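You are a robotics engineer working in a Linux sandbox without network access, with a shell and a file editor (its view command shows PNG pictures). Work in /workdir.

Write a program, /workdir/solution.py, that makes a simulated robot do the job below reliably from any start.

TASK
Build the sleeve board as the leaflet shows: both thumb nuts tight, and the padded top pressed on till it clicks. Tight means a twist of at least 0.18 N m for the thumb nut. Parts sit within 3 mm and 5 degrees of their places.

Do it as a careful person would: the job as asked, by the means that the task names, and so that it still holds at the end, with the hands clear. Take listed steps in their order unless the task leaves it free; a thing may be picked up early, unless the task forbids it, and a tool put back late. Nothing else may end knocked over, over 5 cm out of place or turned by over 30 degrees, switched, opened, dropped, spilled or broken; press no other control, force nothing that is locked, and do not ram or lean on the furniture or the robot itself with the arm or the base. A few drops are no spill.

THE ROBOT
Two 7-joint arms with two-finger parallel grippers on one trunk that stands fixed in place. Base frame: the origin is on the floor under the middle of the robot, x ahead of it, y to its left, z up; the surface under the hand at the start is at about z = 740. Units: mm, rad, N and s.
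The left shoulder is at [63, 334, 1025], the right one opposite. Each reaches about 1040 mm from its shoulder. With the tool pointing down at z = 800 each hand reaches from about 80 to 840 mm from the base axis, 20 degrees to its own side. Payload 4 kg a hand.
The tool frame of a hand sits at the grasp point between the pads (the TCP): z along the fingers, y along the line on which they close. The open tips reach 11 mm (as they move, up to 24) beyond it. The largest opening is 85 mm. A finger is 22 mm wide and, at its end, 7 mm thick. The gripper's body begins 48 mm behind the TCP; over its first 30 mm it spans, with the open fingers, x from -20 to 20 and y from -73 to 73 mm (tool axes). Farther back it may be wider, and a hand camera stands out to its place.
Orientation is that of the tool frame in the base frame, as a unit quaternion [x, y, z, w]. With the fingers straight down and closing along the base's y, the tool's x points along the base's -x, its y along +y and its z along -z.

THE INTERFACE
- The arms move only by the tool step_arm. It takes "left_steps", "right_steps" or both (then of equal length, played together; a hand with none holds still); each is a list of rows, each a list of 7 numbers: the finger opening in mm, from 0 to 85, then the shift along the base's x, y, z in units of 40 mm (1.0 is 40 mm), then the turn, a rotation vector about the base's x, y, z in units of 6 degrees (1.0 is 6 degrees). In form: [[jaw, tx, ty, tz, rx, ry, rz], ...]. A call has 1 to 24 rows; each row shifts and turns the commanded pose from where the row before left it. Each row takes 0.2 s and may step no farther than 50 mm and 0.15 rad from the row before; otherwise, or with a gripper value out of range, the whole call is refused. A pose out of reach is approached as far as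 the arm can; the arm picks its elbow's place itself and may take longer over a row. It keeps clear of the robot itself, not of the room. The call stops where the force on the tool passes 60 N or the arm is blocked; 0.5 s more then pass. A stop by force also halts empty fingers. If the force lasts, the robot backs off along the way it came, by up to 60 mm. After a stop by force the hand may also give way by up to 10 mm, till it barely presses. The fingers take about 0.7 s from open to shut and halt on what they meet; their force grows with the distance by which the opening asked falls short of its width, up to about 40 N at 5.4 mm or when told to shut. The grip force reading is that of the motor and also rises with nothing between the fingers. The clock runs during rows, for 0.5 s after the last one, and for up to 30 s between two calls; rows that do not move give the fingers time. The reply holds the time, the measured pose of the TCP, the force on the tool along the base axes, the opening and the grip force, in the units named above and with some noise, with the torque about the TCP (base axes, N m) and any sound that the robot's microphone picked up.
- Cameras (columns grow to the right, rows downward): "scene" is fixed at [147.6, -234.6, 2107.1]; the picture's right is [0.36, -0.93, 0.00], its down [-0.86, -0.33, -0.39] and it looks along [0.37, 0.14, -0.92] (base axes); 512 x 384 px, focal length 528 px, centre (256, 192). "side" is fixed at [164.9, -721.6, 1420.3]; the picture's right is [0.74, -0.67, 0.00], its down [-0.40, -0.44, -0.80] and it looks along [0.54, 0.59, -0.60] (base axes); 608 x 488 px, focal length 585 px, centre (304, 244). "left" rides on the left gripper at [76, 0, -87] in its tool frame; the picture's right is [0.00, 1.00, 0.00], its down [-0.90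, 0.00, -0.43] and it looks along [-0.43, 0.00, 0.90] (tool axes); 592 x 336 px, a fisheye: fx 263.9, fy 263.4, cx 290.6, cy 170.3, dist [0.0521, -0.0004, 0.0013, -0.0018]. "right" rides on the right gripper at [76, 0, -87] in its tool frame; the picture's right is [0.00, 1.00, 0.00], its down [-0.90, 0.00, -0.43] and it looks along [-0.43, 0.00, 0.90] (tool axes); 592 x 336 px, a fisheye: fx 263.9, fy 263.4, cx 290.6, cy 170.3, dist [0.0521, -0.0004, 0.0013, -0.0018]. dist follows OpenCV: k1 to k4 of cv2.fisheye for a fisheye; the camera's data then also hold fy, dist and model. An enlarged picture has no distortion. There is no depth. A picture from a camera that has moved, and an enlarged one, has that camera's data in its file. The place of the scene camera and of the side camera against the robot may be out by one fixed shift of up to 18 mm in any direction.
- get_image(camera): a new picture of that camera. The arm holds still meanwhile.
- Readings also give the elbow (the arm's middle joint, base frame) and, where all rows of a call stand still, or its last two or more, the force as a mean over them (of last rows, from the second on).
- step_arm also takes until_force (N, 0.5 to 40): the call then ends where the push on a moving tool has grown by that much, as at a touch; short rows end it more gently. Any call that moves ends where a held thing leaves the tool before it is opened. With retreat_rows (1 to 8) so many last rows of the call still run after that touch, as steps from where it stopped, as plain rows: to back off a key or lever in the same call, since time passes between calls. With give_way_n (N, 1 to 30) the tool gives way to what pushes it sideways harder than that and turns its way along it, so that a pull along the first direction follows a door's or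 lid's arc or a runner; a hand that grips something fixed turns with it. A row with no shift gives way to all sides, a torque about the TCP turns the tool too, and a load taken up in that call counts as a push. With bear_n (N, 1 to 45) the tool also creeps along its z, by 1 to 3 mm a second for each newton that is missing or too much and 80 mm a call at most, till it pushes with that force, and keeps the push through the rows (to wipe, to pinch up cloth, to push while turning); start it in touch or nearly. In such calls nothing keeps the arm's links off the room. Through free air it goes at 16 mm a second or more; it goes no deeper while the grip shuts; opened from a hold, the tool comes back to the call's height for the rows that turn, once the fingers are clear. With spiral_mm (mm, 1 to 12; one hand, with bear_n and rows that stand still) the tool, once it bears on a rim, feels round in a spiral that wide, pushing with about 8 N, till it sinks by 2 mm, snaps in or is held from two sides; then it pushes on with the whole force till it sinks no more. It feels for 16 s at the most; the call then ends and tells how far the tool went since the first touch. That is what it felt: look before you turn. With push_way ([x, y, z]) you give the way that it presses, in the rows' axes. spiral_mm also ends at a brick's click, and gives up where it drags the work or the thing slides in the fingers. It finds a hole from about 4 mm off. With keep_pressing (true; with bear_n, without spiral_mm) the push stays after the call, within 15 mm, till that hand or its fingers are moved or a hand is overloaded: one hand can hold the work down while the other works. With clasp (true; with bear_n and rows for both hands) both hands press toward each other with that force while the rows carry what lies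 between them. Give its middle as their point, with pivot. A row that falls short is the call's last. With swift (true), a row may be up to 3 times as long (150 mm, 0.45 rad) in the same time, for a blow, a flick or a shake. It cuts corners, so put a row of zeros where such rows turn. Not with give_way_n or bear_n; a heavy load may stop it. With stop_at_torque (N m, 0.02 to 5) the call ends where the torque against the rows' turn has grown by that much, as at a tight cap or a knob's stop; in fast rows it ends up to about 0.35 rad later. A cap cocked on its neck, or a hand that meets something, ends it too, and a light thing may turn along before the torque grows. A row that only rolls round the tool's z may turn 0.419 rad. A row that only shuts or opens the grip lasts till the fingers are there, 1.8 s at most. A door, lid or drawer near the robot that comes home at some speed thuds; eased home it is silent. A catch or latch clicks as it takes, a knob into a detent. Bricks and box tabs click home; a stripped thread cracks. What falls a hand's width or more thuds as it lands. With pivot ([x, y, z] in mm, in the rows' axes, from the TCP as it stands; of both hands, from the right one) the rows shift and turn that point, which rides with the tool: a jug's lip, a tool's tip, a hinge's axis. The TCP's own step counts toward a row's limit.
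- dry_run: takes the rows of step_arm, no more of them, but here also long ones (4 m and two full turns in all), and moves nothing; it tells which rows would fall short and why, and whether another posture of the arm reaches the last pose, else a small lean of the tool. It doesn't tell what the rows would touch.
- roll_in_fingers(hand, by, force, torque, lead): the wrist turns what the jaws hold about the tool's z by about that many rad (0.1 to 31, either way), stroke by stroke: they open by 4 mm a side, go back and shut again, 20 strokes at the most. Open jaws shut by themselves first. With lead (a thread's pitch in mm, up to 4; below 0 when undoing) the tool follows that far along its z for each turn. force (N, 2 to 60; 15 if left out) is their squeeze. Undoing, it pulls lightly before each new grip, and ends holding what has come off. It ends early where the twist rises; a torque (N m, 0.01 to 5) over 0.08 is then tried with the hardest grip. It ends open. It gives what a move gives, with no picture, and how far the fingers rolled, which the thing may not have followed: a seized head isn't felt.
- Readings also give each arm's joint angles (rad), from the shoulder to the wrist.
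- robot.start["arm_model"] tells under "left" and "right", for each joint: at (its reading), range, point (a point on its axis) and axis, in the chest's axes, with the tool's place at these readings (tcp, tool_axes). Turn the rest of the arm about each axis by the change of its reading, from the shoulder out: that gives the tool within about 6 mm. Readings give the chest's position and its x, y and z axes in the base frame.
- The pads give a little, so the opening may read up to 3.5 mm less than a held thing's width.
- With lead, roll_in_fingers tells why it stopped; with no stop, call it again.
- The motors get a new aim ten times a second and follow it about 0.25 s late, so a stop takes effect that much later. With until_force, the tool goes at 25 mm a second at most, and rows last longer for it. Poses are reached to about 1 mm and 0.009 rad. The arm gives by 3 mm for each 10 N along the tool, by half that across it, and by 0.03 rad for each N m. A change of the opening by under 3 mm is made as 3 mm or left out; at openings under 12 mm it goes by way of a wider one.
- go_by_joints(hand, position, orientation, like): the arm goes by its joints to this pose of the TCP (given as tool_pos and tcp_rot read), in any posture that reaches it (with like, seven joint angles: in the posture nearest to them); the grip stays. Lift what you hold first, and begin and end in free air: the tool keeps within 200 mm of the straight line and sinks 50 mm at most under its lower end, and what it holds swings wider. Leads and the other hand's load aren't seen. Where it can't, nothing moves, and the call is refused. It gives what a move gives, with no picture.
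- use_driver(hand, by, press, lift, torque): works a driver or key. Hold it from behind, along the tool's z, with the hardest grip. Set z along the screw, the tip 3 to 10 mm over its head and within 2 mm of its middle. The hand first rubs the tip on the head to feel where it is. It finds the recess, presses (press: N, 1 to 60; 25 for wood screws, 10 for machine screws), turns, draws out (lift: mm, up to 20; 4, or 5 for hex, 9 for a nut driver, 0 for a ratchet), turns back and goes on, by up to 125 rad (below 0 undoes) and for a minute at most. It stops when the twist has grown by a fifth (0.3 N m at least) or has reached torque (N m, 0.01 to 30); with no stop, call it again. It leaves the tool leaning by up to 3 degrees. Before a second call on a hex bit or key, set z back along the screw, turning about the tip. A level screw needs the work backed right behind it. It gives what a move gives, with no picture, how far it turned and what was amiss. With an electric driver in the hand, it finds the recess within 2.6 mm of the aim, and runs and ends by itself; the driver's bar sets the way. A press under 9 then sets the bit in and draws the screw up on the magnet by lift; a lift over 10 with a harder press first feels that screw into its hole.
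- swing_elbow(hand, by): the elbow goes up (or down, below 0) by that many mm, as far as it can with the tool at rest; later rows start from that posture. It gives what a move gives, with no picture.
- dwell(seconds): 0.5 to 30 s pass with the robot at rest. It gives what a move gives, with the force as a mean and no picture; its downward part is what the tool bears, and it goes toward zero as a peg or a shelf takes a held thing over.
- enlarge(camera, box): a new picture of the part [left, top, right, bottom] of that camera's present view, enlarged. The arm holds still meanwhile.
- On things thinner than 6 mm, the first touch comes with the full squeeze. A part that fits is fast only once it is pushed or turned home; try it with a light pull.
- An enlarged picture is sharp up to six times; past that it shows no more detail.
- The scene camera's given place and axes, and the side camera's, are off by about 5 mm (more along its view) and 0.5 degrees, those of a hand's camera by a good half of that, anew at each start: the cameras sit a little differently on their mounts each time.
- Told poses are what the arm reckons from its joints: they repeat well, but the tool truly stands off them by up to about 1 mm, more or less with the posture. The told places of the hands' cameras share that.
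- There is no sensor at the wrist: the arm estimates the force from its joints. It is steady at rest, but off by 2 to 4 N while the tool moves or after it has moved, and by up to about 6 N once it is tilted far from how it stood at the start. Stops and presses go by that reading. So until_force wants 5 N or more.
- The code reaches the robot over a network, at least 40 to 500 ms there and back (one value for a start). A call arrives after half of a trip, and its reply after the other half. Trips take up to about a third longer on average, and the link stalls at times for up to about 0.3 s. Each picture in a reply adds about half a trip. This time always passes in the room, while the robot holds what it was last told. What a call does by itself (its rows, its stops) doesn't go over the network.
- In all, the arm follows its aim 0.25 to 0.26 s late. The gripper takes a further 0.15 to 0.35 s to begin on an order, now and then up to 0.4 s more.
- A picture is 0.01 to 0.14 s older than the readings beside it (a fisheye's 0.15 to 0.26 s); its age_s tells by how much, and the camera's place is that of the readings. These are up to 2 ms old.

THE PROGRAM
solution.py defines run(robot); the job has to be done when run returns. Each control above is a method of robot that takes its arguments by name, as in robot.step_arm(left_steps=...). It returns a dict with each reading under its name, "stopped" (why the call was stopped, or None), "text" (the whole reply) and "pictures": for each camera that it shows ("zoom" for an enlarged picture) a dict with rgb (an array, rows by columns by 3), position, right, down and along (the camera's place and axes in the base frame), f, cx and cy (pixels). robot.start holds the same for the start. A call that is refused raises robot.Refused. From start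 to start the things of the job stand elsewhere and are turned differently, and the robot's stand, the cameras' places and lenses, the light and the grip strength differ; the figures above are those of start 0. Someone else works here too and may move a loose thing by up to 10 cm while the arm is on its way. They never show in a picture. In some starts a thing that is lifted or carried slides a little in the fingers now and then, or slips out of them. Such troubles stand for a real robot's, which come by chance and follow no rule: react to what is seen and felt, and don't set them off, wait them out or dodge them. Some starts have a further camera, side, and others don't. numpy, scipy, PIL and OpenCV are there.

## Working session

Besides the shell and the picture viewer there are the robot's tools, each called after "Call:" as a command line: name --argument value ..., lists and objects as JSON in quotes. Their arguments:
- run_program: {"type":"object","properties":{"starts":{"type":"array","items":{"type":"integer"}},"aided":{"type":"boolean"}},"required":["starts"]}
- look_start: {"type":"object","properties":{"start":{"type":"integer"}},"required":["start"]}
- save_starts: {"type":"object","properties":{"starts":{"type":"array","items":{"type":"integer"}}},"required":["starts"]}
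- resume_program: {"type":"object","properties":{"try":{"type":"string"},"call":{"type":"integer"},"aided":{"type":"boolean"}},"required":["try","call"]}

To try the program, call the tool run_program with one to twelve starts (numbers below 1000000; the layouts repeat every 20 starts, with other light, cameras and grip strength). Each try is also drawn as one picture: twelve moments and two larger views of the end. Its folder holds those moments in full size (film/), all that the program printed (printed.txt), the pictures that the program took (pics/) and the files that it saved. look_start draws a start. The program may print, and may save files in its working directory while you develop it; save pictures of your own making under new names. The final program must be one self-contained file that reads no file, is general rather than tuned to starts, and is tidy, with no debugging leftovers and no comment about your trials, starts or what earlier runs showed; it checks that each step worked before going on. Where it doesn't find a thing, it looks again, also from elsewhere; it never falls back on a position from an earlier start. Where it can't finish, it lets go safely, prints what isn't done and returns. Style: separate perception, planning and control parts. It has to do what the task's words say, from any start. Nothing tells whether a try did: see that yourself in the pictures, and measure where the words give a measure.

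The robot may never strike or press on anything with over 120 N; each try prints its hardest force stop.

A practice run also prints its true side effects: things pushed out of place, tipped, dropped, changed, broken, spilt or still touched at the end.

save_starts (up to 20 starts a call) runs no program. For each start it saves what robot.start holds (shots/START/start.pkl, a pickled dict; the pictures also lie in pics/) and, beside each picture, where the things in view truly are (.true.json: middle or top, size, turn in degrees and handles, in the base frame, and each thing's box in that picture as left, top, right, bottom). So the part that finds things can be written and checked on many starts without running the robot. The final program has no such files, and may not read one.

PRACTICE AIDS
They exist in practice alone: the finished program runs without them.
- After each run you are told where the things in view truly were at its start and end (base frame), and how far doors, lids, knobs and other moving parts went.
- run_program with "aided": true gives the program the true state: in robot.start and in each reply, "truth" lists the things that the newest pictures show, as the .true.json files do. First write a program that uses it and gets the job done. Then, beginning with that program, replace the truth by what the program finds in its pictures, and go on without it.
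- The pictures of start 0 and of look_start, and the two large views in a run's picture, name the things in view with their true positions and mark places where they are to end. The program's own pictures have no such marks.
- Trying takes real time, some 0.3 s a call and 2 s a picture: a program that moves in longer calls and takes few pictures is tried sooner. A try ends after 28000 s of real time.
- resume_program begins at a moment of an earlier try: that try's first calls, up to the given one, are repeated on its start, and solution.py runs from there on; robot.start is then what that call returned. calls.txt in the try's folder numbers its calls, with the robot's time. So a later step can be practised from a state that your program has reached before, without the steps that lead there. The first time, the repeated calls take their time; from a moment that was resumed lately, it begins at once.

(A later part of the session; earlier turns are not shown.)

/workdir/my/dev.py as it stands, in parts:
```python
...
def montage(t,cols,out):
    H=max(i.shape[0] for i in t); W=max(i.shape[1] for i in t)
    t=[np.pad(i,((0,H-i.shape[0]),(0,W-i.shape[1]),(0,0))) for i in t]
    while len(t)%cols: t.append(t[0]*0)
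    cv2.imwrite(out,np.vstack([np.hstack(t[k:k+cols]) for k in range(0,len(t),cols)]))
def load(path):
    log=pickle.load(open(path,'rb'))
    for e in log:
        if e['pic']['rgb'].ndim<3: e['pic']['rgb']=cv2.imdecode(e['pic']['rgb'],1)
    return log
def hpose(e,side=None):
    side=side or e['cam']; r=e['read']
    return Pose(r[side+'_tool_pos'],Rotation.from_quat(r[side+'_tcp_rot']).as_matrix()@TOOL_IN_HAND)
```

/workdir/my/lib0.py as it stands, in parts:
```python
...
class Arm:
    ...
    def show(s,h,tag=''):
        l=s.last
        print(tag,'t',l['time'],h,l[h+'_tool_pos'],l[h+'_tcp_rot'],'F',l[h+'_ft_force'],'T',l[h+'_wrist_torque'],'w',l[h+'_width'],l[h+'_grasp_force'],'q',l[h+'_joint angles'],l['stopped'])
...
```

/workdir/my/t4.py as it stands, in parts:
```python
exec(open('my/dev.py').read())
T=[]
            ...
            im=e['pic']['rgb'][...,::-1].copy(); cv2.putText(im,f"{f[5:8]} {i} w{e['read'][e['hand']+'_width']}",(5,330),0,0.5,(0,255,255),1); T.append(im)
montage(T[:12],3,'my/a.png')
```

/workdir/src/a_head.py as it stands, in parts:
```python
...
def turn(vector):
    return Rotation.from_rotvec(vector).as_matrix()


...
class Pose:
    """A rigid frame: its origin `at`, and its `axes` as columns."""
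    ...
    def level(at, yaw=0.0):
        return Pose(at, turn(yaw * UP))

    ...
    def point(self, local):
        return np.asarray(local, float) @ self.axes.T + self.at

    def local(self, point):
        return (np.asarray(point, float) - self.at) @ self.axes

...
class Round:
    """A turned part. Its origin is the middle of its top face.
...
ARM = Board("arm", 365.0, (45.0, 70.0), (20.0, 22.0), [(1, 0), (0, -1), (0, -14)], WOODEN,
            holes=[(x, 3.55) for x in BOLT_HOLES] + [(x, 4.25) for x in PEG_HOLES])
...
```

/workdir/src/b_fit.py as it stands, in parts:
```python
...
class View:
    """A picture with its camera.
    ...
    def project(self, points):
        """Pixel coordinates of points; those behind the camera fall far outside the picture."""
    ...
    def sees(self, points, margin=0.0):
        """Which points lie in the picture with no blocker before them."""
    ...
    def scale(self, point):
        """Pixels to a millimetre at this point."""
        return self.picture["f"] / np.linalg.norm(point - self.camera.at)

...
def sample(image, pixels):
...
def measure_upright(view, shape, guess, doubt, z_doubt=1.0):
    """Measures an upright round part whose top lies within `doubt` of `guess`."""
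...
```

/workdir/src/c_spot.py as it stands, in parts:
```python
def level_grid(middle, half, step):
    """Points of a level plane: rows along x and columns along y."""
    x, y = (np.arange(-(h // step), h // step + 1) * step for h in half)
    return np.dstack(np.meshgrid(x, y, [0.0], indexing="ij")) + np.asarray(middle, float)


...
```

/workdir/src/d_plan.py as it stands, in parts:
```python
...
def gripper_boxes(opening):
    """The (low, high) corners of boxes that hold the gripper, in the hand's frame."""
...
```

```bash
cd /workdir && sed -e "s/{'left_mean force.*//" runs/006_start0/printed.txt | cut -c1-330 | head -330
```

```text
  #1 1.3 step r  [525.5, -137.7, 999.9] F[-0.2, 1.7, -1.0] Tz-0.19 w85.1 j1.33,2.48  
  #2 6.7 step r  [353.9, -436.1, 999.9] F[0.0, 1.3, -1.1] Tz-0.12 w85.1 j1.95,0.32  
  #3 8.1 step r  [328.2, -480.5, 999.9] F[0.3, 0.4, 0.0] Tz0.0 w85.1 j1.97,0.02  
  #4 12.1 step l  [639.3, 240.7, 930.1] F[1.2, -0.4, 0.0] Tz0.09 w85.1 j1.14,-1.36 
  #6 16.0 step l  [639.2, 240.4, 879.2] F[0.8, -0.8, -0.3] Tz0.04 w85.1 j1.21,0.03 
  #8 19.9 step l  [639.1, 240.7, 879.1] F[1.5, -0.7, -0.3] Tz-0.07 w85.1 j1.20,1.40 
post [696.28 285.45 821.45] 0.92
post [700.96 195.31 821.36] 0.9
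washer [579.25 279.4  757.97] 0.75
washer [583.88 189.47 757.76] 0.83
thumb nut [634.22 282.25 759.79] 0.91
thumb nut [638.85 192.1  759.43] 0.94
post [693.62 288.78 821.48] 0.96
post [698.32 198.61 821.38] 0.94
washer [576.39 282.69 757.91] 0.85
washer [581.19 192.67 757.91] 0.83
thumb nut [631.45 285.53 759.82] 0.93
thumb nut [636.13 195.55 759.72] 0.94
post [696.94 291.51 821.33] 0.97
post [701.48 201.07 821.4 ] 0.92
washer [579.66 285.1  757.87] 0.84
washer [584.45 195.08 758.03] 0.78
thumb nut [634.64 288.17 759.52] 0.95
thumb nut [639.33 197.94 759.92] 0.93
mount [ 0.06 -2.54 -0.32] [ 1.64 -0.94 -0.51] [[696.35 288.29 821.05]
 [701.04 198.38 820.91]
 [579.42 282.26 757.09]
 [584.14 192.4  757.  ]
 [634.37 285.13 759.08]
 [639.06 195.25 759.02]] [0.08 0.06 0.04 0.04 0.08 0.04 0.04 0.03 0.14 0.07 0.11 0.09 0.05 0.04 0.09 0.07 0.05 0.07]
post [696.49 288.25 820.76] 0.91
post [701.16 198.22 820.55] 0.9
washer [579.69 282.36 757.9 ] 0.76
washer [584.31 192.7  757.59] 0.83
thumb nut [634.46 285.14 759.28] 0.89
thumb nut [639.1  195.19 758.92] 0.93
post [696.28 288.46 820.71] 0.96
post [701.   198.33 820.65] 0.94
washer [579.68 282.19 757.74] 0.84
washer [584.31 192.5  757.42] 0.83
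thumb nut [634.42 285.11 759.45] 0.95
thumb nut [639.08 195.35 759.24] 0.93
post [696.55 288.64 820.6 ] 0.96
post [701.14 198.39 820.67] 0.93
washer [579.59 281.87 757.65] 0.84
washer [584.31 192.24 757.71] 0.78
thumb nut [634.37 285.09 759.06] 0.93
thumb nut [639.08 195.1  759.08] 0.94
mount [ 0.1  -2.52 -0.25] [ 1.77 -1.1  -0.61] [[696.34 288.28 821.04]
 [701.02 198.39 820.91]
 [579.43 282.25 757.1 ]
 [584.15 192.41 757.02]
 [634.37 285.12 759.09]
 [639.06 195.23 759.  ]] [0.08 0.07 0.04 0.03 0.08 0.04 0.04 0.03 0.15 0.07 0.11 0.11 0.04 0.04 0.08 0.07 0.05 0.1 ]
  #10 26.4 step l  [577.2, -10.5, 1039.5] F[1.4, -1.0, -0.2] Tz0.04 w85.1 j0.65,-1.49 
  #13 31.1 step l  [695.4, 288.4, 858.6] F[0.8, -0.6, -0.2] Tz-0.17 w51.2 j0.97,0.04 
part [696.16 288.07 820.88] 0.7649572649572649
  #15 34.0 step l {'until_force': 7} [696.7, 288.3, 813.5] F[1.6, -0.4, 0.2] Tz-0.03 w51.2 j1.01,0.04  
touch False
  #16 35.8 step l  [696.7, 288.1, 813.5] F[1.7, -0.1, 0.2] Tz-0.04 w35.5 j1.01,0.04 
held [0.52 0.07 7.38] 35.5
inhand [ 0.77 -0.11  7.09] [0. 0. 0.] 0.8490566037735849
  #18 37.7 step l  [696.8, 288.7, 952.0] F[0.1, -1.0, -1.7] Tz-0.02 w35.5 j0.79,0.03  
  #19 41.5 step l  [542.9, 6.6, 941.9] F[0.9, -0.4, -0.4] Tz-0.1 w35.5 j1.13,-0.03 
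inhand [ 0.61 -0.08  7.71] [ 0.01 -0.    0.  ] 0.9386792452830188
bolt [563.67  -6.63 867.  ] 0.8604651162790697
  #21 42.4 step l  [563.4, -6.6, 946.0] F[1.0, 0.0, -0.1] Tz-0.04 w35.5 j0.99,-0.03  
  #22 43.8 step l  [565.1, -6.9, 942.1] F[0.8, -1.1, -1.3] Tz-0.01 w35.5 j0.99,-0.03 
  #23 45.1 step l  [564.3, -7.1, 939.5] F[2.1, 0.3, -0.9] Tz-0.07 w35.5 j1.01,-0.02 
  #24 46.5 step l  [564.5, -6.7, 936.0] F[0.8, -0.3, -0.3] Tz-0.03 w35.5 j1.02,-0.03 
err [ 0.33  0.31 -0.29]
  #26 52.0 step l {'until_force': 7} [563.9, -6.8, 865.6] F[0.2, -0.3, -0.5] Tz-0.1 w35.5 j1.13,-0.03  
  #27 55.7 step l {'until_force': 7} [564.1, -7.2, 827.5] F[-0.3, 0.6, 0.1] Tz-0.04 w35.5 j1.17,-0.04 {'stopped in row 15 (left hand)': "the force on the tool changed by as much as was asked; the commanded pose now lies on the row's line, as far along as the tool got"} 
touch True bottom [563.58  -7.31 760.21]
  #28 56.9 step l  [564.1, -7.2, 827.4] F[-0.2, 0.5, 0.1] Tz-0.03 w52.5 j1.17,-0.03 
  #29 58.8 step l  [563.9, -6.8, 910.2] F[0.9, -0.8, -0.2] Tz-0.11 w52.5 j1.07,-0.03 
  #31 62.9 step l  [700.7, 198.6, 858.9] F[0.7, -0.2, -0.3] Tz0.03 w52.5 j0.85,0.01 
part [700.94 198.31 821.03] 0.7521367521367521
  #33 65.7 step l {'until_force': 7} [700.6, 198.3, 813.8] F[0.3, 0.1, 0.3] Tz-0.07 w52.5 j0.91,0.01  
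touch False
  #34 67.1 step l  [700.4, 198.3, 813.6] F[0.9, 0.1, 0.5] Tz-0.06 w34.7 j0.91,0.01 
held [-0.5  -0.15  7.43] 34.7
inhand [-0.32 -0.18  7.29] [0. 0. 0.] 0.8952380952380953
  #36 69.0 step l  [700.2, 198.4, 952.8] F[1.0, -0.6, -1.4] Tz-0.04 w34.7 j0.66,0.01  
  #37 72.8 step l  [431.6, 36.5, 942.6] F[1.3, -0.7, -0.1] Tz-0.02 w34.7 j1.57,-0.06 
inhand [-0.38 -0.15  7.01] [0. 0. 0.] 0.957345971563981
bolt [451.95  20.24 866.98] 0.9302325581395349
  #39 73.7 step l  [451.2, 20.9, 946.5] F[1.2, -0.1, -0.8] Tz-0.06 w34.7 j1.46,-0.06  
  #40 75.2 step l  [451.6, 20.0, 943.9] F[0.9, 1.0, -0.5] Tz-0.01 w34.7 j1.47,-0.07 
  #41 76.7 step l  [451.6, 20.9, 939.4] F[0.4, 0.1, -0.4] Tz-0.09 w34.7 j1.48,-0.06 
  #42 78.2 step l  [452.2, 20.3, 937.5] F[0.3, 0.0, -1.1] Tz-0.08 w34.7 j1.48,-0.06 
err [ 0.62 -0.08  0.51]
  #44 83.6 step l {'until_force': 7} [452.0, 19.9, 866.4] F[0.1, -1.1, -0.7] Tz-0.13 w34.7 j1.58,-0.08  
  #45 87.3 step l {'until_force': 7} [451.5, 20.2, 827.6] F[0.9, 0.5, 0.5] Tz0.08 w34.7 j1.62,-0.09 {'stopped in row 15 (left hand)': "the force on the tool changed by as much as was asked; the commanded pose now lies on the row's line, as far along as the tool got"} 
touch True bottom [451.94  20.27 759.61]
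  #46 88.7 step l  [451.5, 20.1, 827.6] F[1.1, 0.2, -0.1] Tz0.09 w52.0 j1.62,-0.09 
  #47 90.7 step l  [451.8, 20.8, 909.8] F[1.0, -0.5, -0.8] Tz-0.05 w52.0 j1.52,-0.07 
  #49 92.2 step l  [452.0, 20.0, 1000.3] F[0.8, -0.1, -0.4] Tz0.04 w52.0 j1.36,-0.06  
  #50 95.3 step l  [330.5, 480.4, 1000.1] F[1.1, 0.2, -1.3] Tz0.01 w52.0 j1.96,0.04  
  #51 100.6 step r  [506.7, 5.8, 970.0] F[0.1, 0.2, -1.2] Tz-0.06 w85.1 j1.15,1.33 
  #53 104.6 step r  [506.5, 6.0, 919.2] F[-0.1, 0.5, 2.1] Tz-0.01 w85.1 j1.27,-0.08 
  #55 108.4 step r  [506.9, 6.1, 919.2] F[2.3, 0.9, 0.6] Tz-0.08 w85.1 j1.28,-1.47 
bolt [562.34  -3.9  866.9 ] 0.83
bolt [451.45  22.59 866.69] 0.98
post [563.49  -5.05 833.37] 0.86
post [451.72  22.42 832.92] 0.9
bolt [564.9   -4.61 866.87] 0.79
bolt [453.64  21.8  866.65] 0.92
post [565.03  -5.88 833.02] 0.84
post [453.16  21.76 833.48] 0.85
bolt [564.36  -7.43 866.68] 0.86
bolt [453.41  19.25 867.03] 0.88
post [564.61  -7.38 833.03] 0.82
post [452.63  20.24 833.31] 0.9
mount [-0.09  1.41 -0.2 ] [ 0.38 -0.96 -0.47] [[563.86  -5.76 865.95]
 [451.87  21.14 866.48]
 [564.11  -6.31 833.5 ]
 [452.05  21.34 833.84]] [0.22 0.15 0.05 0.09 0.04 0.06 0.18 0.22 0.16 0.17 0.1  0.04]
bolt [563.13  -5.21 866.95] 0.83
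bolt [451.87  21.34 866.71] 0.98
post [563.98  -6.19 833.87] 0.86
post [452.11  21.28 833.43] 0.85
bolt [563.85  -5.4  866.97] 0.81
bolt [452.06  21.16 866.79] 0.91
post [563.98  -6.4  833.57] 0.84
post [451.98  21.27 834.07] 0.85
bolt [563.93  -6.16 866.81] 0.88
bolt [452.48  20.62 867.12] 0.88
post [564.16  -6.29 833.73] 0.82
post [452.12  21.35 833.92] 0.9
mount [-0.11  1.39 -0.19] [ 0.3  -0.82 -0.4 ] [[563.86  -5.78 865.97]
 [451.88  21.14 866.48]
 [564.11  -6.31 833.5 ]
 [452.06  21.35 833.84]] [0.23 0.15 0.05 0.09 0.04 0.06 0.18 0.22 0.17 0.17 0.1  0.04]
  #57 113.9 step r  [698.8, -332.8, 998.6] F[0.9, -0.1, -0.6] Tz0.11 w85.1 j0.65,-1.46 
arm [ 701.71 -330.18  773.76] 179.24703749915665 0.8657243816254417
  #60 119.8 step r  [772.6, -334.6, 858.8] F[0.3, 0.8, -0.3] Tz0.05 w85.1 j0.28,1.55  
  #61 120.9 step r  [772.7, -334.7, 859.3] F[0.7, 0.9, -0.1] Tz0.01 w85.1 j0.28,1.55 
  #64 124.0 step r  [590.2, -331.2, 859.3] F[1.6, -0.1, -2.2] Tz-0.28 w85.1 j1.47,1.49 
  #67 127.9 step r  [687.7, -331.6, 853.3] F[1.5, -0.3, -0.9] Tz-0.15 w76.5 j1.04,0.13 
  #70 132.1 step r {'until_force': 7} [688.8, -329.9, 774.5] F[2.0, 0.9, 1.2] Tz-0.03 w76.5 j1.10,0.14  
touch False
  #72 134.1 step r  [688.9, -330.1, 775.0] F[1.5, -0.2, 0.8] Tz-0.07 w59.5 j1.10,0.14 
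held [-12.81  -0.1   -1.27] 0.0008560968052098663 59.5
  #75 137.0 step r  [629.6, -330.0, 925.1] F[1.3, -1.2, -2.3] Tz0.01 w59.5 j1.22,0.13 
  #77 140.8 step r  [568.9, -6.3, 916.5] F[-1.5, -0.6, -5.6] Tz0.01 w59.5 j1.08,-0.65 
  #80 142.9 step r  [568.0, -6.8, 892.8] F[-0.5, 0.3, -2.8] Tz-0.09 w59.5 j1.12,-0.65 
  #81 144.3 step r  [568.3, -6.8, 887.8] F[0.4, 0.4, -2.7] Tz-0.09 w59.5 j1.13,-0.65 
  #82 145.7 step r  [568.5, -7.2, 884.7] F[0.1, 0.5, -2.3] Tz-0.17 w59.5 j1.15,-0.64 
  #83 149.2 step r {'until_force': 7} [567.8, -7.0, 850.3] F[-0.4, 0.3, -2.0] Tz-0.03 w59.5 j1.19,-0.62 {'stopped in row 14 (right hand)': "the force on the tool changed by as much as was asked; the commanded pose now lies on the row's line, as far along as the tool got"} 
touch True [580.29  -9.9  849.12]
  #84 150.6 step r  [567.9, -7.0, 850.5] F[-0.5, 0.4, -0.2] Tz-0.02 w76.8 j1.19,-0.62 
  #85 152.5 step r  [568.3, -7.1, 930.5] F[1.2, -1.1, -0.4] Tz-0.13 w76.8 j1.07,-0.65 
  #87 154.0 step r  [567.9, -7.7, 1000.1] F[1.9, -1.1, -0.9] Tz0.02 w76.8 j0.92,-0.67  
  #88 157.3 step r  [330.7, -480.5, 999.8] F[0.1, -0.2, -0.5] Tz-0.2 w76.8 j1.97,0.05  
  #89 162.1 step l  [580.1, 281.8, 794.9] F[0.9, 0.0, 0.1] Tz-0.03 w38.7 j1.56,0.08 
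part [579.71 282.07 757.46] 0.9621212121212122
  #91 164.0 step l {'until_force': 7} [579.6, 282.4, 772.6] F[0.6, -0.5, 0.0] Tz-0.13 w38.7 j1.57,0.08  
touch False
  #92 165.2 step l  [579.6, 282.4, 772.6] F[0.5, -0.3, 0.2] Tz-0.13 w23.7 j1.57,0.08 
held [ -0.17   0.32 -15.14] 23.7
inhand [ -0.36  -0.07 -14.87] [0.   0.01 0.  ] 0.9296875
  #94 167.1 step l  [580.2, 282.5, 904.3] F[0.7, -0.6, -0.4] Tz-0.19 w23.7 j1.45,0.06  
  #95 170.6 step l  [543.1, 8.0, 893.5] F[1.1, 0.4, -0.8] Tz0.06 w23.7 j1.21,-0.00 
inhand [ -0.3    0.05 -15.25] [0. 0. 0.] 0.9453125
bolt [563.71  -6.85 867.05] 0.7790697674418605
  #97 171.6 step l  [563.2, -5.6, 897.2] F[0.2, 0.1, -0.8] Tz-0.08 w23.7 j1.08,-0.00  
  #98 173.0 step l  [564.1, -7.5, 894.1] F[0.9, 0.4, -0.5] Tz0.02 w23.7 j1.09,-0.00 
  #99 174.3 step l  [562.9, -6.8, 889.9] F[1.5, -0.4, -1.0] Tz0.03 w23.7 j1.10,-0.00 
  #100 175.7 step l  [564.1, -6.7, 887.8] F[0.5, -0.4, -0.3] Tz0.01 w23.7 j1.09,-0.01 
err [ 0.6  -0.03  0.54]
  #102 178.0 step l {'until_force': 7} [564.1, -6.4, 873.0] F[-0.6, 0.1, 4.4] Tz0.0 w23.7 j1.11,-0.01  
touch False bottom [564.29  -6.6  854.74]
  #103 179.6 step l  [563.9, -6.3, 872.9] F[0.8, -0.6, -0.7] Tz0.01 w40.3 j1.11,-0.01 
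  #104 181.1 step l  [563.9, -6.3, 905.8] F[1.9, -0.2, -0.1] Tz-0.02 w40.3 j1.06,-0.01 
  #106 185.2 step l  [583.8, 192.3, 794.5] F[1.1, 0.4, -1.4] Tz0.08 w40.3 j1.48,0.04 
part [584.14 191.99 757.37] 0.9541984732824428
  #108 187.2 step l {'until_force': 7} [584.2, 191.3, 773.2] F[0.8, 0.6, 0.2] Tz-0.05 w40.3 j1.49,0.04  
touch False
  #109 188.5 step l  [584.2, 191.3, 773.3] F[1.0, 0.4, 0.4] Tz-0.05 w23.2 j1.49,0.04 
held [  0.23  -0.61 -15.93] 23.2
inhand [  0.06  -0.33 -15.9 ] [ 0.   -0.01  0.  ] 0.5241935483870968
  #111 190.4 step l  [584.1, 191.4, 904.7] F[0.9, 0.7, -0.5] Tz-0.04 w23.2 j1.37,0.03  
  #112 193.6 step l  [432.4, 35.3, 894.8] F[1.2, 0.7, 0.3] Tz-0.12 w23.2 j1.63,-0.04 
inhand [  0.02   0.31 -15.61] [0. 0. 0.] 0.9516129032258065
bolt [451.92  19.98 867.06] 0.8023255813953488
  #114 194.5 step l  [452.7, 20.4, 897.7] F[1.2, 0.3, -0.9] Tz-0.08 w23.2 j1.53,-0.04  
  #115 195.9 step l  [451.9, 19.6, 894.1] F[1.2, -0.3, -0.5] Tz-0.03 w23.2 j1.55,-0.04 
  #116 197.3 step l  [451.5, 20.7, 890.8] F[1.1, 0.6, 0.8] Tz-0.05 w23.2 j1.55,-0.04 
  #117 198.6 step l  [452.4, 20.3, 887.2] F[1.9, 0.1, 0.3] Tz-0.06 w23.2 j1.55,-0.04 
err [ 0.25  0.1  -0.41]
  #119 201.1 step l {'until_force': 7} [452.8, 20.2, 873.1] F[2.0, -0.5, 1.3] Tz-0.11 w23.2 j1.57,-0.04 {'stopped in row 8 (left hand)': "the force on the tool changed by as much as was asked; the commanded pose now lies on the row's line, as far along as the tool got"} 
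touch True bottom [452.57  20.02 854.49]
  #120 202.4 step l  [452.8, 20.1, 873.0] F[1.8, -1.1, 0.4] Tz-0.1 w40.0 j1.57,-0.04 
  #121 204.0 step l  [452.3, 20.0, 909.9] F[0.9, -0.7, 0.2] Tz0.0 w40.0 j1.52,-0.04 
  #123 208.9 step l  [634.4, 285.5, 797.0] F[0.7, -0.1, -0.1] Tz-0.13 w40.0 j1.33,0.05 
part [634.61 284.8  759.35] 0.9019607843137255
  #125 211.1 step l {'until_force': 7} [634.2, 284.5, 770.6] F[1.0, -1.1, 0.5] Tz-0.16 w40.0 j1.35,0.05  
touch False
  #126 212.4 step l  [634.3, 284.6, 770.6] F[0.9, -0.9, 0.2] Tz-0.16 w25.6 j1.35,0.05 
held [ -0.27  -0.22 -11.25] 25.6
inhand [ -0.37   0.19 -11.18] [-0. -0. -0.] 0.9117647058823529
  #128 214.3 step l  [633.7, 283.8, 909.7] F[0.5, 0.4, -1.5] Tz0.06 w25.6 j1.22,0.04  
  #129 217.9 step l  [541.5, 6.3, 899.7] F[1.5, -0.6, 0.3] Tz-0.03 w25.6 j1.20,-0.03 
inhand [ -0.35   0.14 -11.87] [-0.   -0.01 -0.  ] 0.8959537572254336
bolt [563.79  -6.78 867.04] 0.8372093023255814
  #131 219.0 step l  [562.7, -7.3, 904.2] F[1.6, -0.4, -1.7] Tz-0.11 w25.6 j1.07,-0.03  
  #132 220.3 step l  [563.2, -5.9, 899.8] F[1.1, -0.1, -1.6] Tz-0.02 w25.6 j1.10,-0.03 
  #133 221.7 step l  [563.4, -6.8, 896.8] F[0.3, -1.0, 0.3] Tz-0.05 w25.6 j1.10,-0.03 
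  #134 223.1 step l  [564.4, -6.5, 893.9] F[0.0, 0.4, -0.9] Tz-0.05 w25.6 j1.08,-0.02 
err [ 0.9  -0.11  0.03]
  #136 225.0 step l {'until_force': 7} [564.0, -6.8, 882.4] F[0.7, -0.4, -0.3] Tz-0.03 w25.6 j1.10,-0.02 {'stopped in row 6 (left hand)': "the force on the tool changed by as much as was asked; the commanded pose now lies on the row's line, as far along as the tool got"} 
touch True bottom [564.11  -7.12 857.53]
  #138 289.1 roll l {'by': 31, 'force': 15, 'torque': 0.3, 'lead': 1.0} [564.4, -7.3, 880.8] F[0.5, -0.3, -0.1] Tz0.02 w38.4 j1.07,2.79 
time: 289.1
  #140 349.4 roll l {'by': 31, 'force': 15, 'torque': 0.3, 'lead': 1.0} [563.9, -6.9, 879.0] F[0.7, 0.0, -0.6] Tz0.01 w38.1 j1.09,2.78 
time: 349.4
  #142 412.4 roll l {'by': 31, 'force': 15, 'torque': 0.3, 'lead': 1.0} [563.8, -7.0, 878.9] F[0.7, -0.2, -0.4] Tz-0.13 w36.0 j1.10,0.39 
time: 412.4
  #144 413.8 step l  [563.8, -7.0, 878.9] F[0.6, -0.2, -0.3] Tz-0.12 w40.3 j1.10,0.39 
  #145 415.3 step l  [563.8, -7.1, 909.9] F[1.8, -1.2, -1.0] Tz-0.07 w40.0 j1.05,0.39 
  #147 419.6 step l  [639.1, 195.3, 796.8] F[0.9, -0.2, 0.7] Tz0.0 w40.0 j1.24,0.01 
part [639.07 195.24 759.28] 0.8774509803921569
  #149 421.9 step l {'until_force': 7} [638.7, 195.2, 770.8] F[1.4, -0.2, -0.1] Tz0.0 w40.0 j1.26,0.01  
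touch False
  #150 423.2 step l  [638.7, 195.2, 771.0] F[1.3, -0.2, 0.4] Tz0.0 w24.8 j1.26,0.01 
held [ -0.42  -0.13 -11.71] 24.8
inhand [ -0.49   0.02 -11.9 ] [-0.01  0.01 -0.  ] 0.9041916167664671
  #152 425.3 step l  [638.7, 195.0, 910.4] F[0.8, -1.4, -1.8] Tz-0.1 w24.8 j1.11,0.01  
  #153 428.7 step l  [431.4, 36.1, 900.1] F[0.8, -0.7, -1.5] Tz-0.09 w24.8 j1.63,-0.06 
inhand [ -0.26  -0.16 -11.79] [-0. -0. -0.] 0.8855421686746988
bolt [452.08  20.35 867.05] 0.813953488372093
  #155 429.6 step l  [450.8, 20.6, 903.5] F[1.6, 0.0, -1.6] Tz-0.07 w24.8 j1.54,-0.06  
  #156 431.0 step l  [452.7, 20.8, 900.7] F[1.9, 0.4, -1.7] Tz0.06 w24.8 j1.54,-0.07 
  #157 432.3 step l  [451.8, 20.2, 896.0] F[1.3, 0.1, -1.0] Tz0.09 w24.8 j1.54,-0.06 
  #158 433.7 step l  [451.8, 20.4, 894.1] F[0.6, -0.9, -0.9] Tz0.1 w24.8 j1.55,-0.06 
err [-0.01 -0.03  0.31]
  #160 435.9 step l {'until_force': 7} [451.9, 20.2, 882.5] F[0.7, 1.2, 1.1] Tz-0.4 w24.3 j1.56,-0.06 {'stopped in row 7 (left hand)': "the force on the tool changed by as much as was asked; the commanded pose now lies on the row's line, as far along as the tool got"} 
touch True bottom [452.15  20.13 857.71]
  #162 506.2 roll l {'by': 31, 'force': 15, 'torque': 0.3, 'lead': 1.0} [452.4, 19.6, 880.5] F[0.8, -0.1, -0.7] Tz0.05 w37.1 j1.54,2.88 
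time: 506.2
  #164 565.8 roll l {'by': 31, 'force': 15, 'torque': 0.3, 'lead': 1.0} [452.9, 19.2, 878.2] F[1.3, 0.3, -0.3] Tz0.02 w36.0 j1.55,2.88 
time: 565.8
  #166 620.8 roll l {'by': 31, 'force': 15, 'torque': 0.3, 'lead': 1.0} [451.8, 20.4, 877.2] F[1.4, -1.2, -0.6] Tz-0.13 w36.0 j1.55,2.21 
time: 620.8
  #168 622.2 step l  [451.8, 20.4, 877.2] F[1.5, -1.2, -0.6] Tz-0.13 w40.0 j1.55,2.21 
  #169 623.7 step l  [451.5, 20.4, 910.2] F[1.4, -0.7, -0.4] Tz-0.05 w40.0 j1.50,2.24 
  #171 625.4 step l  [451.2, 20.0, 1000.0] F[0.7, -0.6, -0.4] Tz-0.02 w40.0 j1.34,2.31  
  #172 630.8 step l  [348.8, 405.9, 999.6] F[0.8, -1.2, 0.3] Tz0.03 w40.0 j1.98,0.36  
  #173 632.3 step l  [329.6, 479.9, 999.8] F[0.7, -0.7, -1.8] Tz0.08 w40.0 j1.96,-0.01  
  #174 637.3 step r  [581.5, -10.2, 1019.3] F[-0.3, 0.5, -0.4] Tz0.0 w76.8 j0.77,0.80 
arm [580.15 -10.12 847.29] 166.2974112460298 0.6183745583038869
  #177 639.9 step r  [507.6, 7.3, 906.9] F[-0.4, 0.7, 0.3] Tz0.0 w76.8 j1.29,0.70 
  #179 642.8 step r  [694.9, -38.3, 907.0] F[-0.4, 2.0, -0.7] Tz0.03 w76.8 j0.36,0.91 
  #181 644.3 step r  [693.9, -38.7, 952.9] F[0.9, -1.2, 0.1] Tz-0.14 w85.1 j0.04,0.89 {'right hand out of reach, approached as far as the arm can': 'row 3 (row 3: joint 4 at its end (1 is at the shoulder); short by 12.0 mm and 0.0 rad)'} 
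  #182 646.3 step r  [694.0, -100.1, 953.0] F[1.7, 0.5, 1.2] Tz0.04 w85.1 j0.50,0.52 
Traceback (most recent call last):
  File "solution.py", line 818, in run
    try: _run(_Traced(robot))
         ~~~~^^^^^^^^^^^^^^^^
  File "solution.py", line 785, in run
    held=board('padded top',TOP,786,782)
  File "solution.py", line 751, in board
    R.move(R.pose.at_height(1000),R.reach.nearest(hand_pose([*P.at[:2],1000],R.reach.easy_yaw(P.at)-np.pi/2)),jaw=85,settle=True); R.overview()
    ~~~~~~^^^^^^^^^^^^^^^^^^^^^^^^^^^^^^^^^^^^^^^^^^^^^^^^^^^^^^^^^^^^^^^^^^^^^^^^^^^^^^^^^^^^^^^^^^^^^^^^^^^^^^^^^^^^^^^^^^^^^^^
  File "solution.py", line 626, in move
    raise Trouble(f"the {self.side} hand fell short")
<run_path>.Trouble: the right hand fell short
```

View /workdir/runs/006_start0/film.png

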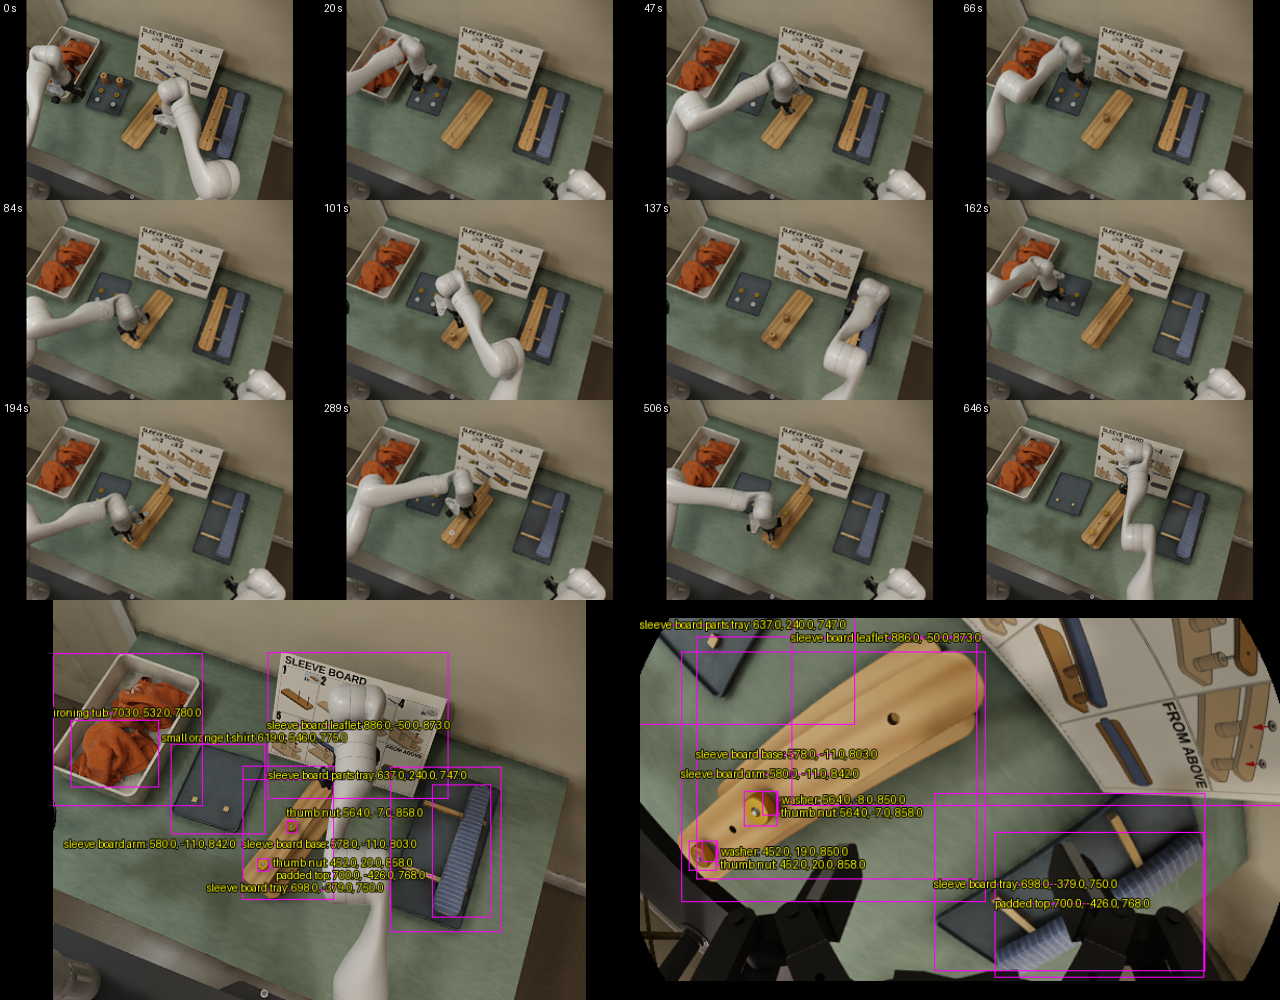

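```bash
cd /workdir && ls -la --time-style=full-iso runs/006_start0 solution.py | cut -c30-; ls -la --time-style=full-iso runs/006_start0/pics | sed -n '4p;$p'; grep " roll " runs/006_start0/printed.txt | sed -e "s/.*j1[.0-9,]* //" | cut -c1-600; cat > my/show.py <<'E'
exec(open('my/dev.py').read())
# usage: show.py run size cols tagsubstr|index...
log=load(glob.glob(f'runs/{sys.argv[1]}*/log.pkl')[0]); size=int(sys.argv[2]); cols=int(sys.argv[3]); T=[]
for i,e in enumerate(log):
    if any((a.isdigit() and int(a)==e['n']) or ('-' in a and a.replace('-','').isdigit() and int(a.split('-')[0])<=e['n']<=int(a.split('-')[1])) or (not a[0].isdigit() and a in e['tag']) for a in sys.argv[4:]):
        im=e['pic']['rgb'][...,::-1].copy(); s=size/max(im.shape[:2]); im=cv2.resize(im,None,fx=s,fy=s,interpolation=cv2.INTER_AREA)
        cv2.putText(im,f"#{e['n']} {e['tag']}",(3,14),0,0.45,(0,255,255),1); T.append(im)
montage(T,cols,'my/a.png')
E
python3 my/show.py 006 300 6 "hover" "after" "screw" "over nut" "over thumb" "pegholes"
```

```text
1 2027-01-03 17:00:11.955306541 +0000 solution.py



4096 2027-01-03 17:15:05.491339199 +0000 .
4096 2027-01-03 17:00:24.711307007 +0000 ..
3660 1970-01-01 00:00:00.000000000 +0000 calls.txt
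4096 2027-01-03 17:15:05.467339198 +0000 film
9642 1970-01-01 00:00:00.000000000 +0000 film.png
0265 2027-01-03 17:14:53.711338769 +0000 log.pkl
4096 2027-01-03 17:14:51.559464394 +0000 pics
4607 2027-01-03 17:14:53.715338769 +0000 printed.txt
9651 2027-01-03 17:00:24.718988112 +0000 solution.py
-rw-r--r-- 1 agent agent    270 1970-01-01 00:00:00.000000000 +0000 000_left.json
-rw-r--r-- 1 agent agent 342046 1970-01-01 00:00:00.000000000 +0000 215_zoom.png
{'left_mean force': [0.34, -0.37, -0.1], 'right_mean force': [0.83, -0.04, -1.21], 'fingers rolled': 15.708, 'strokes': 6} 
{'left_mean force': [0.66, -0.22, -0.7], 'right_mean force': [1.66, -0.07, -0.19], 'fingers rolled': 12.566, 'strokes': 5} 
{'left_mean force': [1.03, -0.07, -0.49], 'right_mean force': [1.46, -0.31, 0.0], 'fingers rolled': 9.652, 'strokes': 6} 
{'left_mean force': [0.62, -0.16, -0.7], 'right_mean force': [1.35, -0.81, 0.23], 'fingers rolled': 16.074, 'strokes': 7} 
{'left_mean force': [1.16, 0.25, -0.47], 'right_mean force': [2.09, -0.69, 1.92], 'fingers rolled': 12.566, 'strokes': 5} 
{'left_mean force': [1.41, -1.12, -0.45], 'right_mean force': [1.91, -0.44, 0.65], 'fingers rolled': 9.006, 'strokes': 5} 
```

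View /workdir/my/a.png

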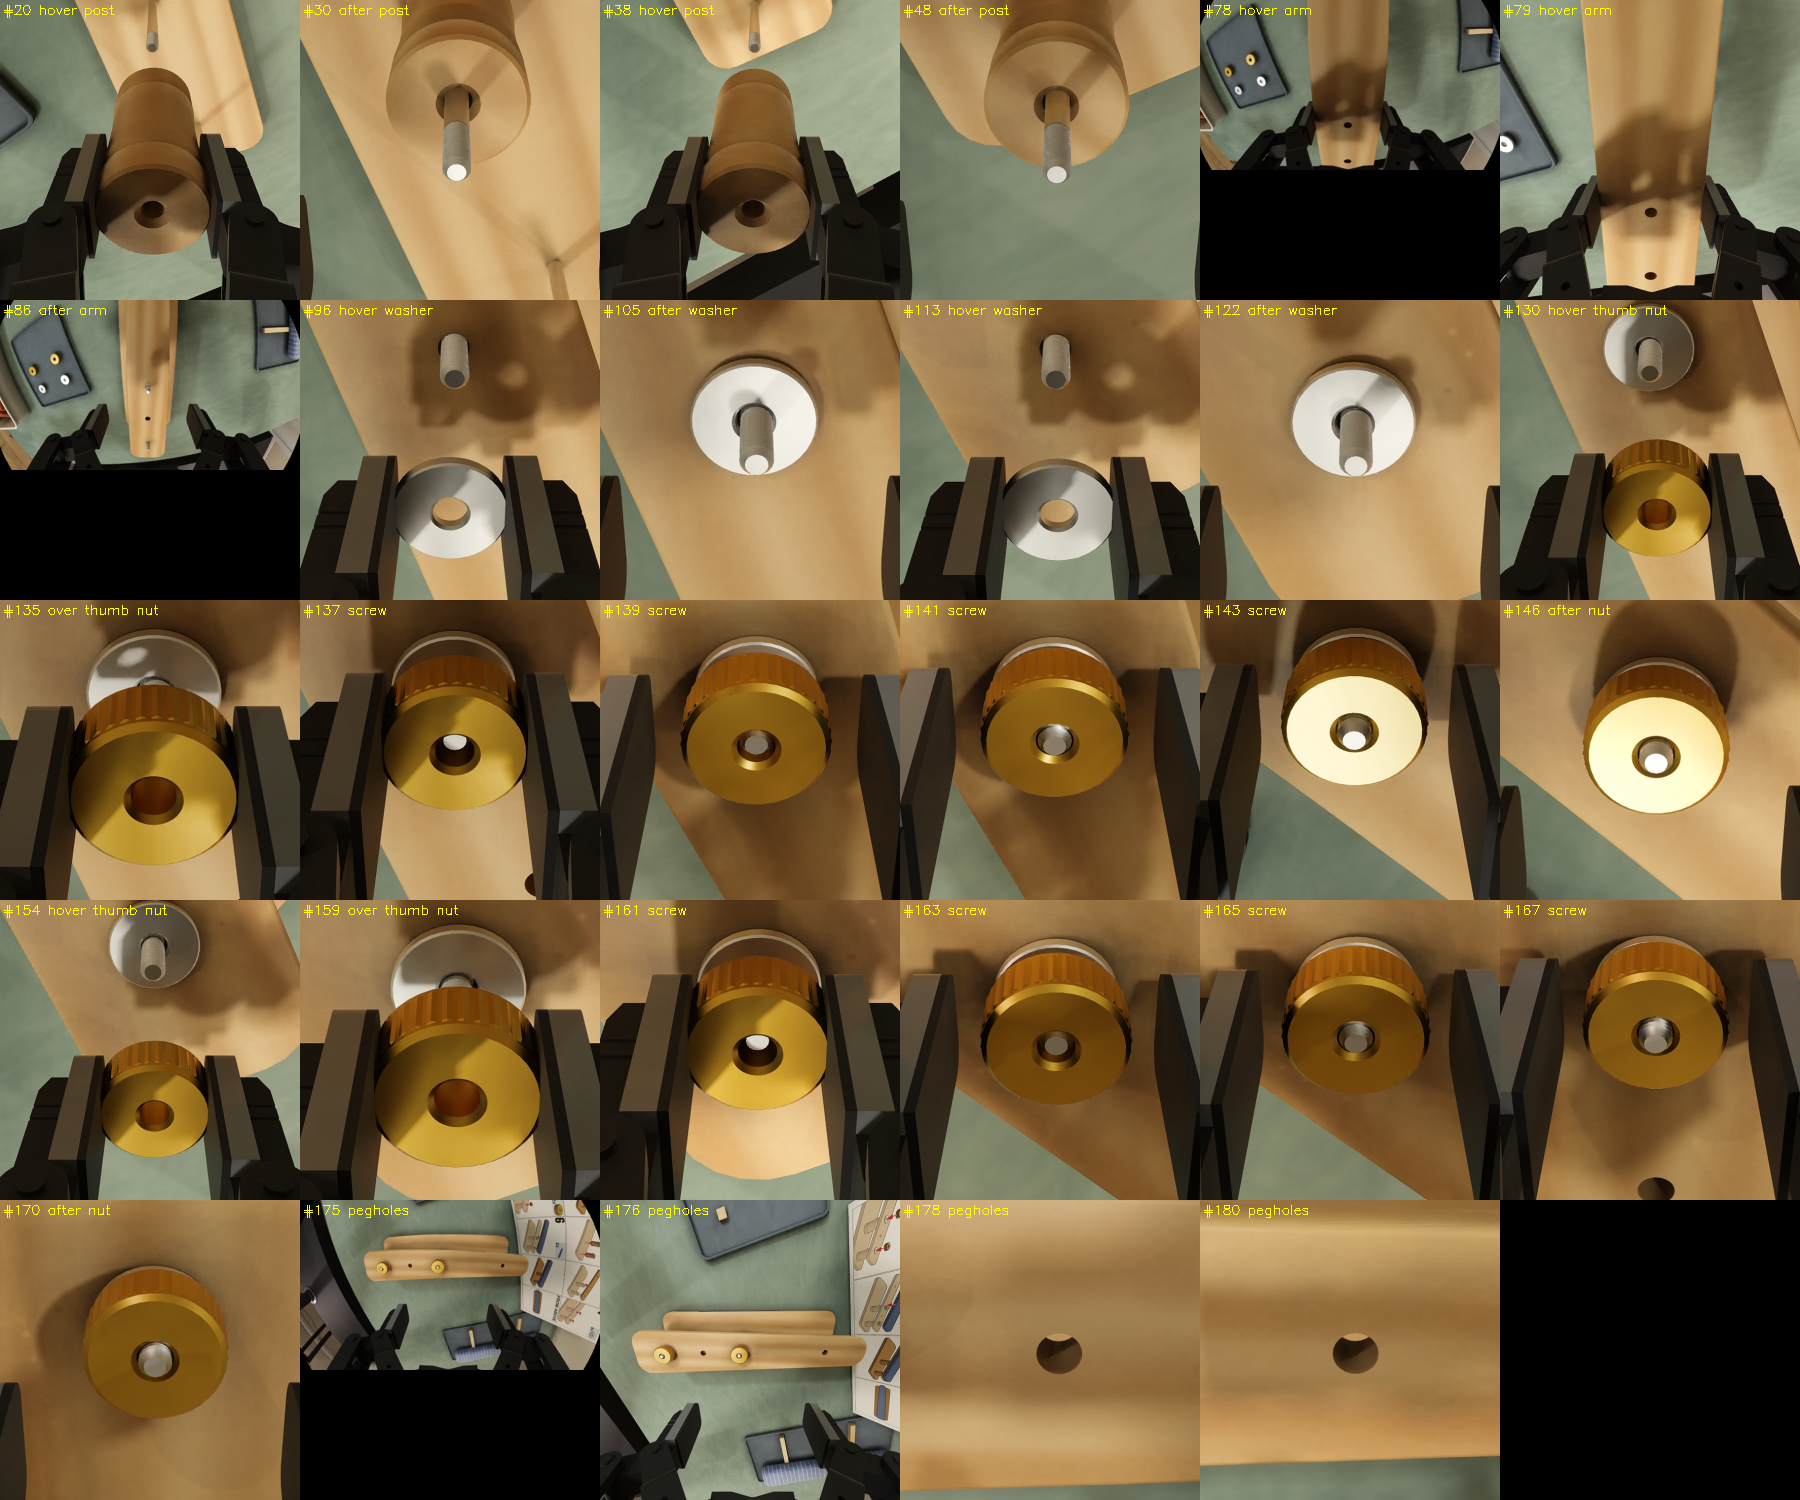

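```bash
cd /workdir
cat > my/t5.py <<'E'
exec(open('my/dev.py').read())
log=load('runs/006_start0/log.pkl'); by={e['n']:e for e in log}
for n in (139,143,167): print(n,by[n]['read']['stopped'],'|',[l for l in by[n]['read']['text'].split('\n') if not l.startswith(('left_','right_','chest'))])
mL=Pose([0.1,-2.52,-0.25],turn(np.array([1.77,-1.1,-0.61])/1000)); mR=Pose([-0.11,1.39,-0.19],turn(np.array([0.3,-0.82,-0.4])/1000))
HOLE=lambda r:Round('h',r,0,rings=[(r,0)])
P=Pose.level([701.71,-330.18,774],np.radians(179.247))
print([ (e['n'],e['tag']) for e in log if 'arm' in e['tag']])
for n in (59,62,63,65,66,68,69,71):
    e=by[n]; v=View(e['pic'],mR,None,[(hpose(e),*b) for b in gripper_boxes(e['read']['right_width'])])
    for x,r in ARM.holes:
        g=P.point([x,0,0])
        if v.sees(g[None],8)[0]:
            best=max(((measure_upright(v,HOLE(rr),g,3,0.01),rr) for rr in (r,)),key=lambda t:t[0][1])
            print(n,x,P.local(best[0][0].at),round(best[0][1],2),round(v.scale(g),1))
# ortho views
def ortho(v,P,z,half=(195,50),step=0.25):
    g=level_grid([0,0,z],half,step); return np.clip(sample(v.rgb,v.project(P.point(g))),0,255).astype(np.uint8).transpose(1,0,2)[::-1,:,::-1].copy()
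T=[]
for n in (59,63,66):
    v=View(by[n]['pic'],mR); im=ortho(v,P,0)
    for x,y in ARM.outline: cv2.circle(im,(int((x+195)*4),int((50-y)*4)),1,(255,0,255),-1)
    for x,r in ARM.holes: cv2.circle(im,(int((x+195)*4),200),int(r*4),(255,0,255),1)
    T.append(im)
montage(T,1,'my/a.png')
E
python3 my/t5.py
```

```text
139 None | ['time: 289.1', 'fingers rolled: 15.708', 'strokes: 6']
143 the twist at the wrist rose to the torque asked for | ['time: 412.4', 'fingers rolled: 9.652', 'strokes: 6', 'stopped: the twist at the wrist rose to the torque asked for']
167 the twist at the wrist rose to the torque asked for | ['time: 620.8', 'fingers rolled: 9.006', 'strokes: 5', 'stopped: the twist at the wrist rose to the torque asked for']
[(58, 'look arm'), (59, 'look arm'), (62, 'look arm'), (63, 'look arm'), (65, 'look arm'), (66, 'look arm'), (68, 'look arm'), (69, 'look arm'), (71, 'look arm'), (73, 'grip arm'), (74, 'grip arm'), (76, 'grip arm'), (78, 'hover arm'), (79, 'hover arm'), (86, 'after arm')]
59 17.5 [17.487  0.179 -0.   ] 1.0 1.2
59 132.5 [132.423   0.055  -0.   ] 1.0 1.1
59 75.0 [74.457  0.118 -0.   ] 1.0 1.2
59 -117.5 [-117.452    0.379   -0.   ] 1.0 1.2
62 17.5 [18.022 -0.028 -0.   ] 1.0 1.3
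62 132.5 [132.654  -0.016  -0.   ] 1.0 1.0
62 75.0 [74.812  0.017 -0.   ] 1.0 1.1
62 -117.5 [-116.651    0.193   -0.   ] 1.0 1.4
63 -117.5 [-116.747    0.427   -0.   ] 1.0 2.6
65 17.5 [18.553 -0.361 -0.   ] 1.0 1.3
65 132.5 [133.003  -0.512  -0.   ] 1.0 1.4
65 75.0 [75.228 -0.417 -0.   ] 1.0 1.4
65 -117.5 [-115.785   -0.15     0.   ] 1.0 0.9
66 17.5 [18.364 -0.13  -0.   ] 1.0 2.4
66 132.5 [132.809  -0.196  -0.   ] 1.0 2.7
66 75.0 [75.043 -0.151 -0.   ] 1.0 2.7
68 17.5 [17.369 -0.145 -0.   ] 1.0 1.4
68 132.5 [132.068  -0.18   -0.   ] 1.0 1.0
68 75.0 [74.226 -0.211 -0.   ] 1.0 1.2
69 17.5 [17.556  0.107 -0.   ] 1.0 2.5
69 132.5 [132.219  -0.026  -0.   ] 1.0 1.8
69 75.0 [74.394  0.04  -0.   ] 1.0 2.1
71 17.5 [17.027  0.259 -0.   ] 1.0 2.2
```

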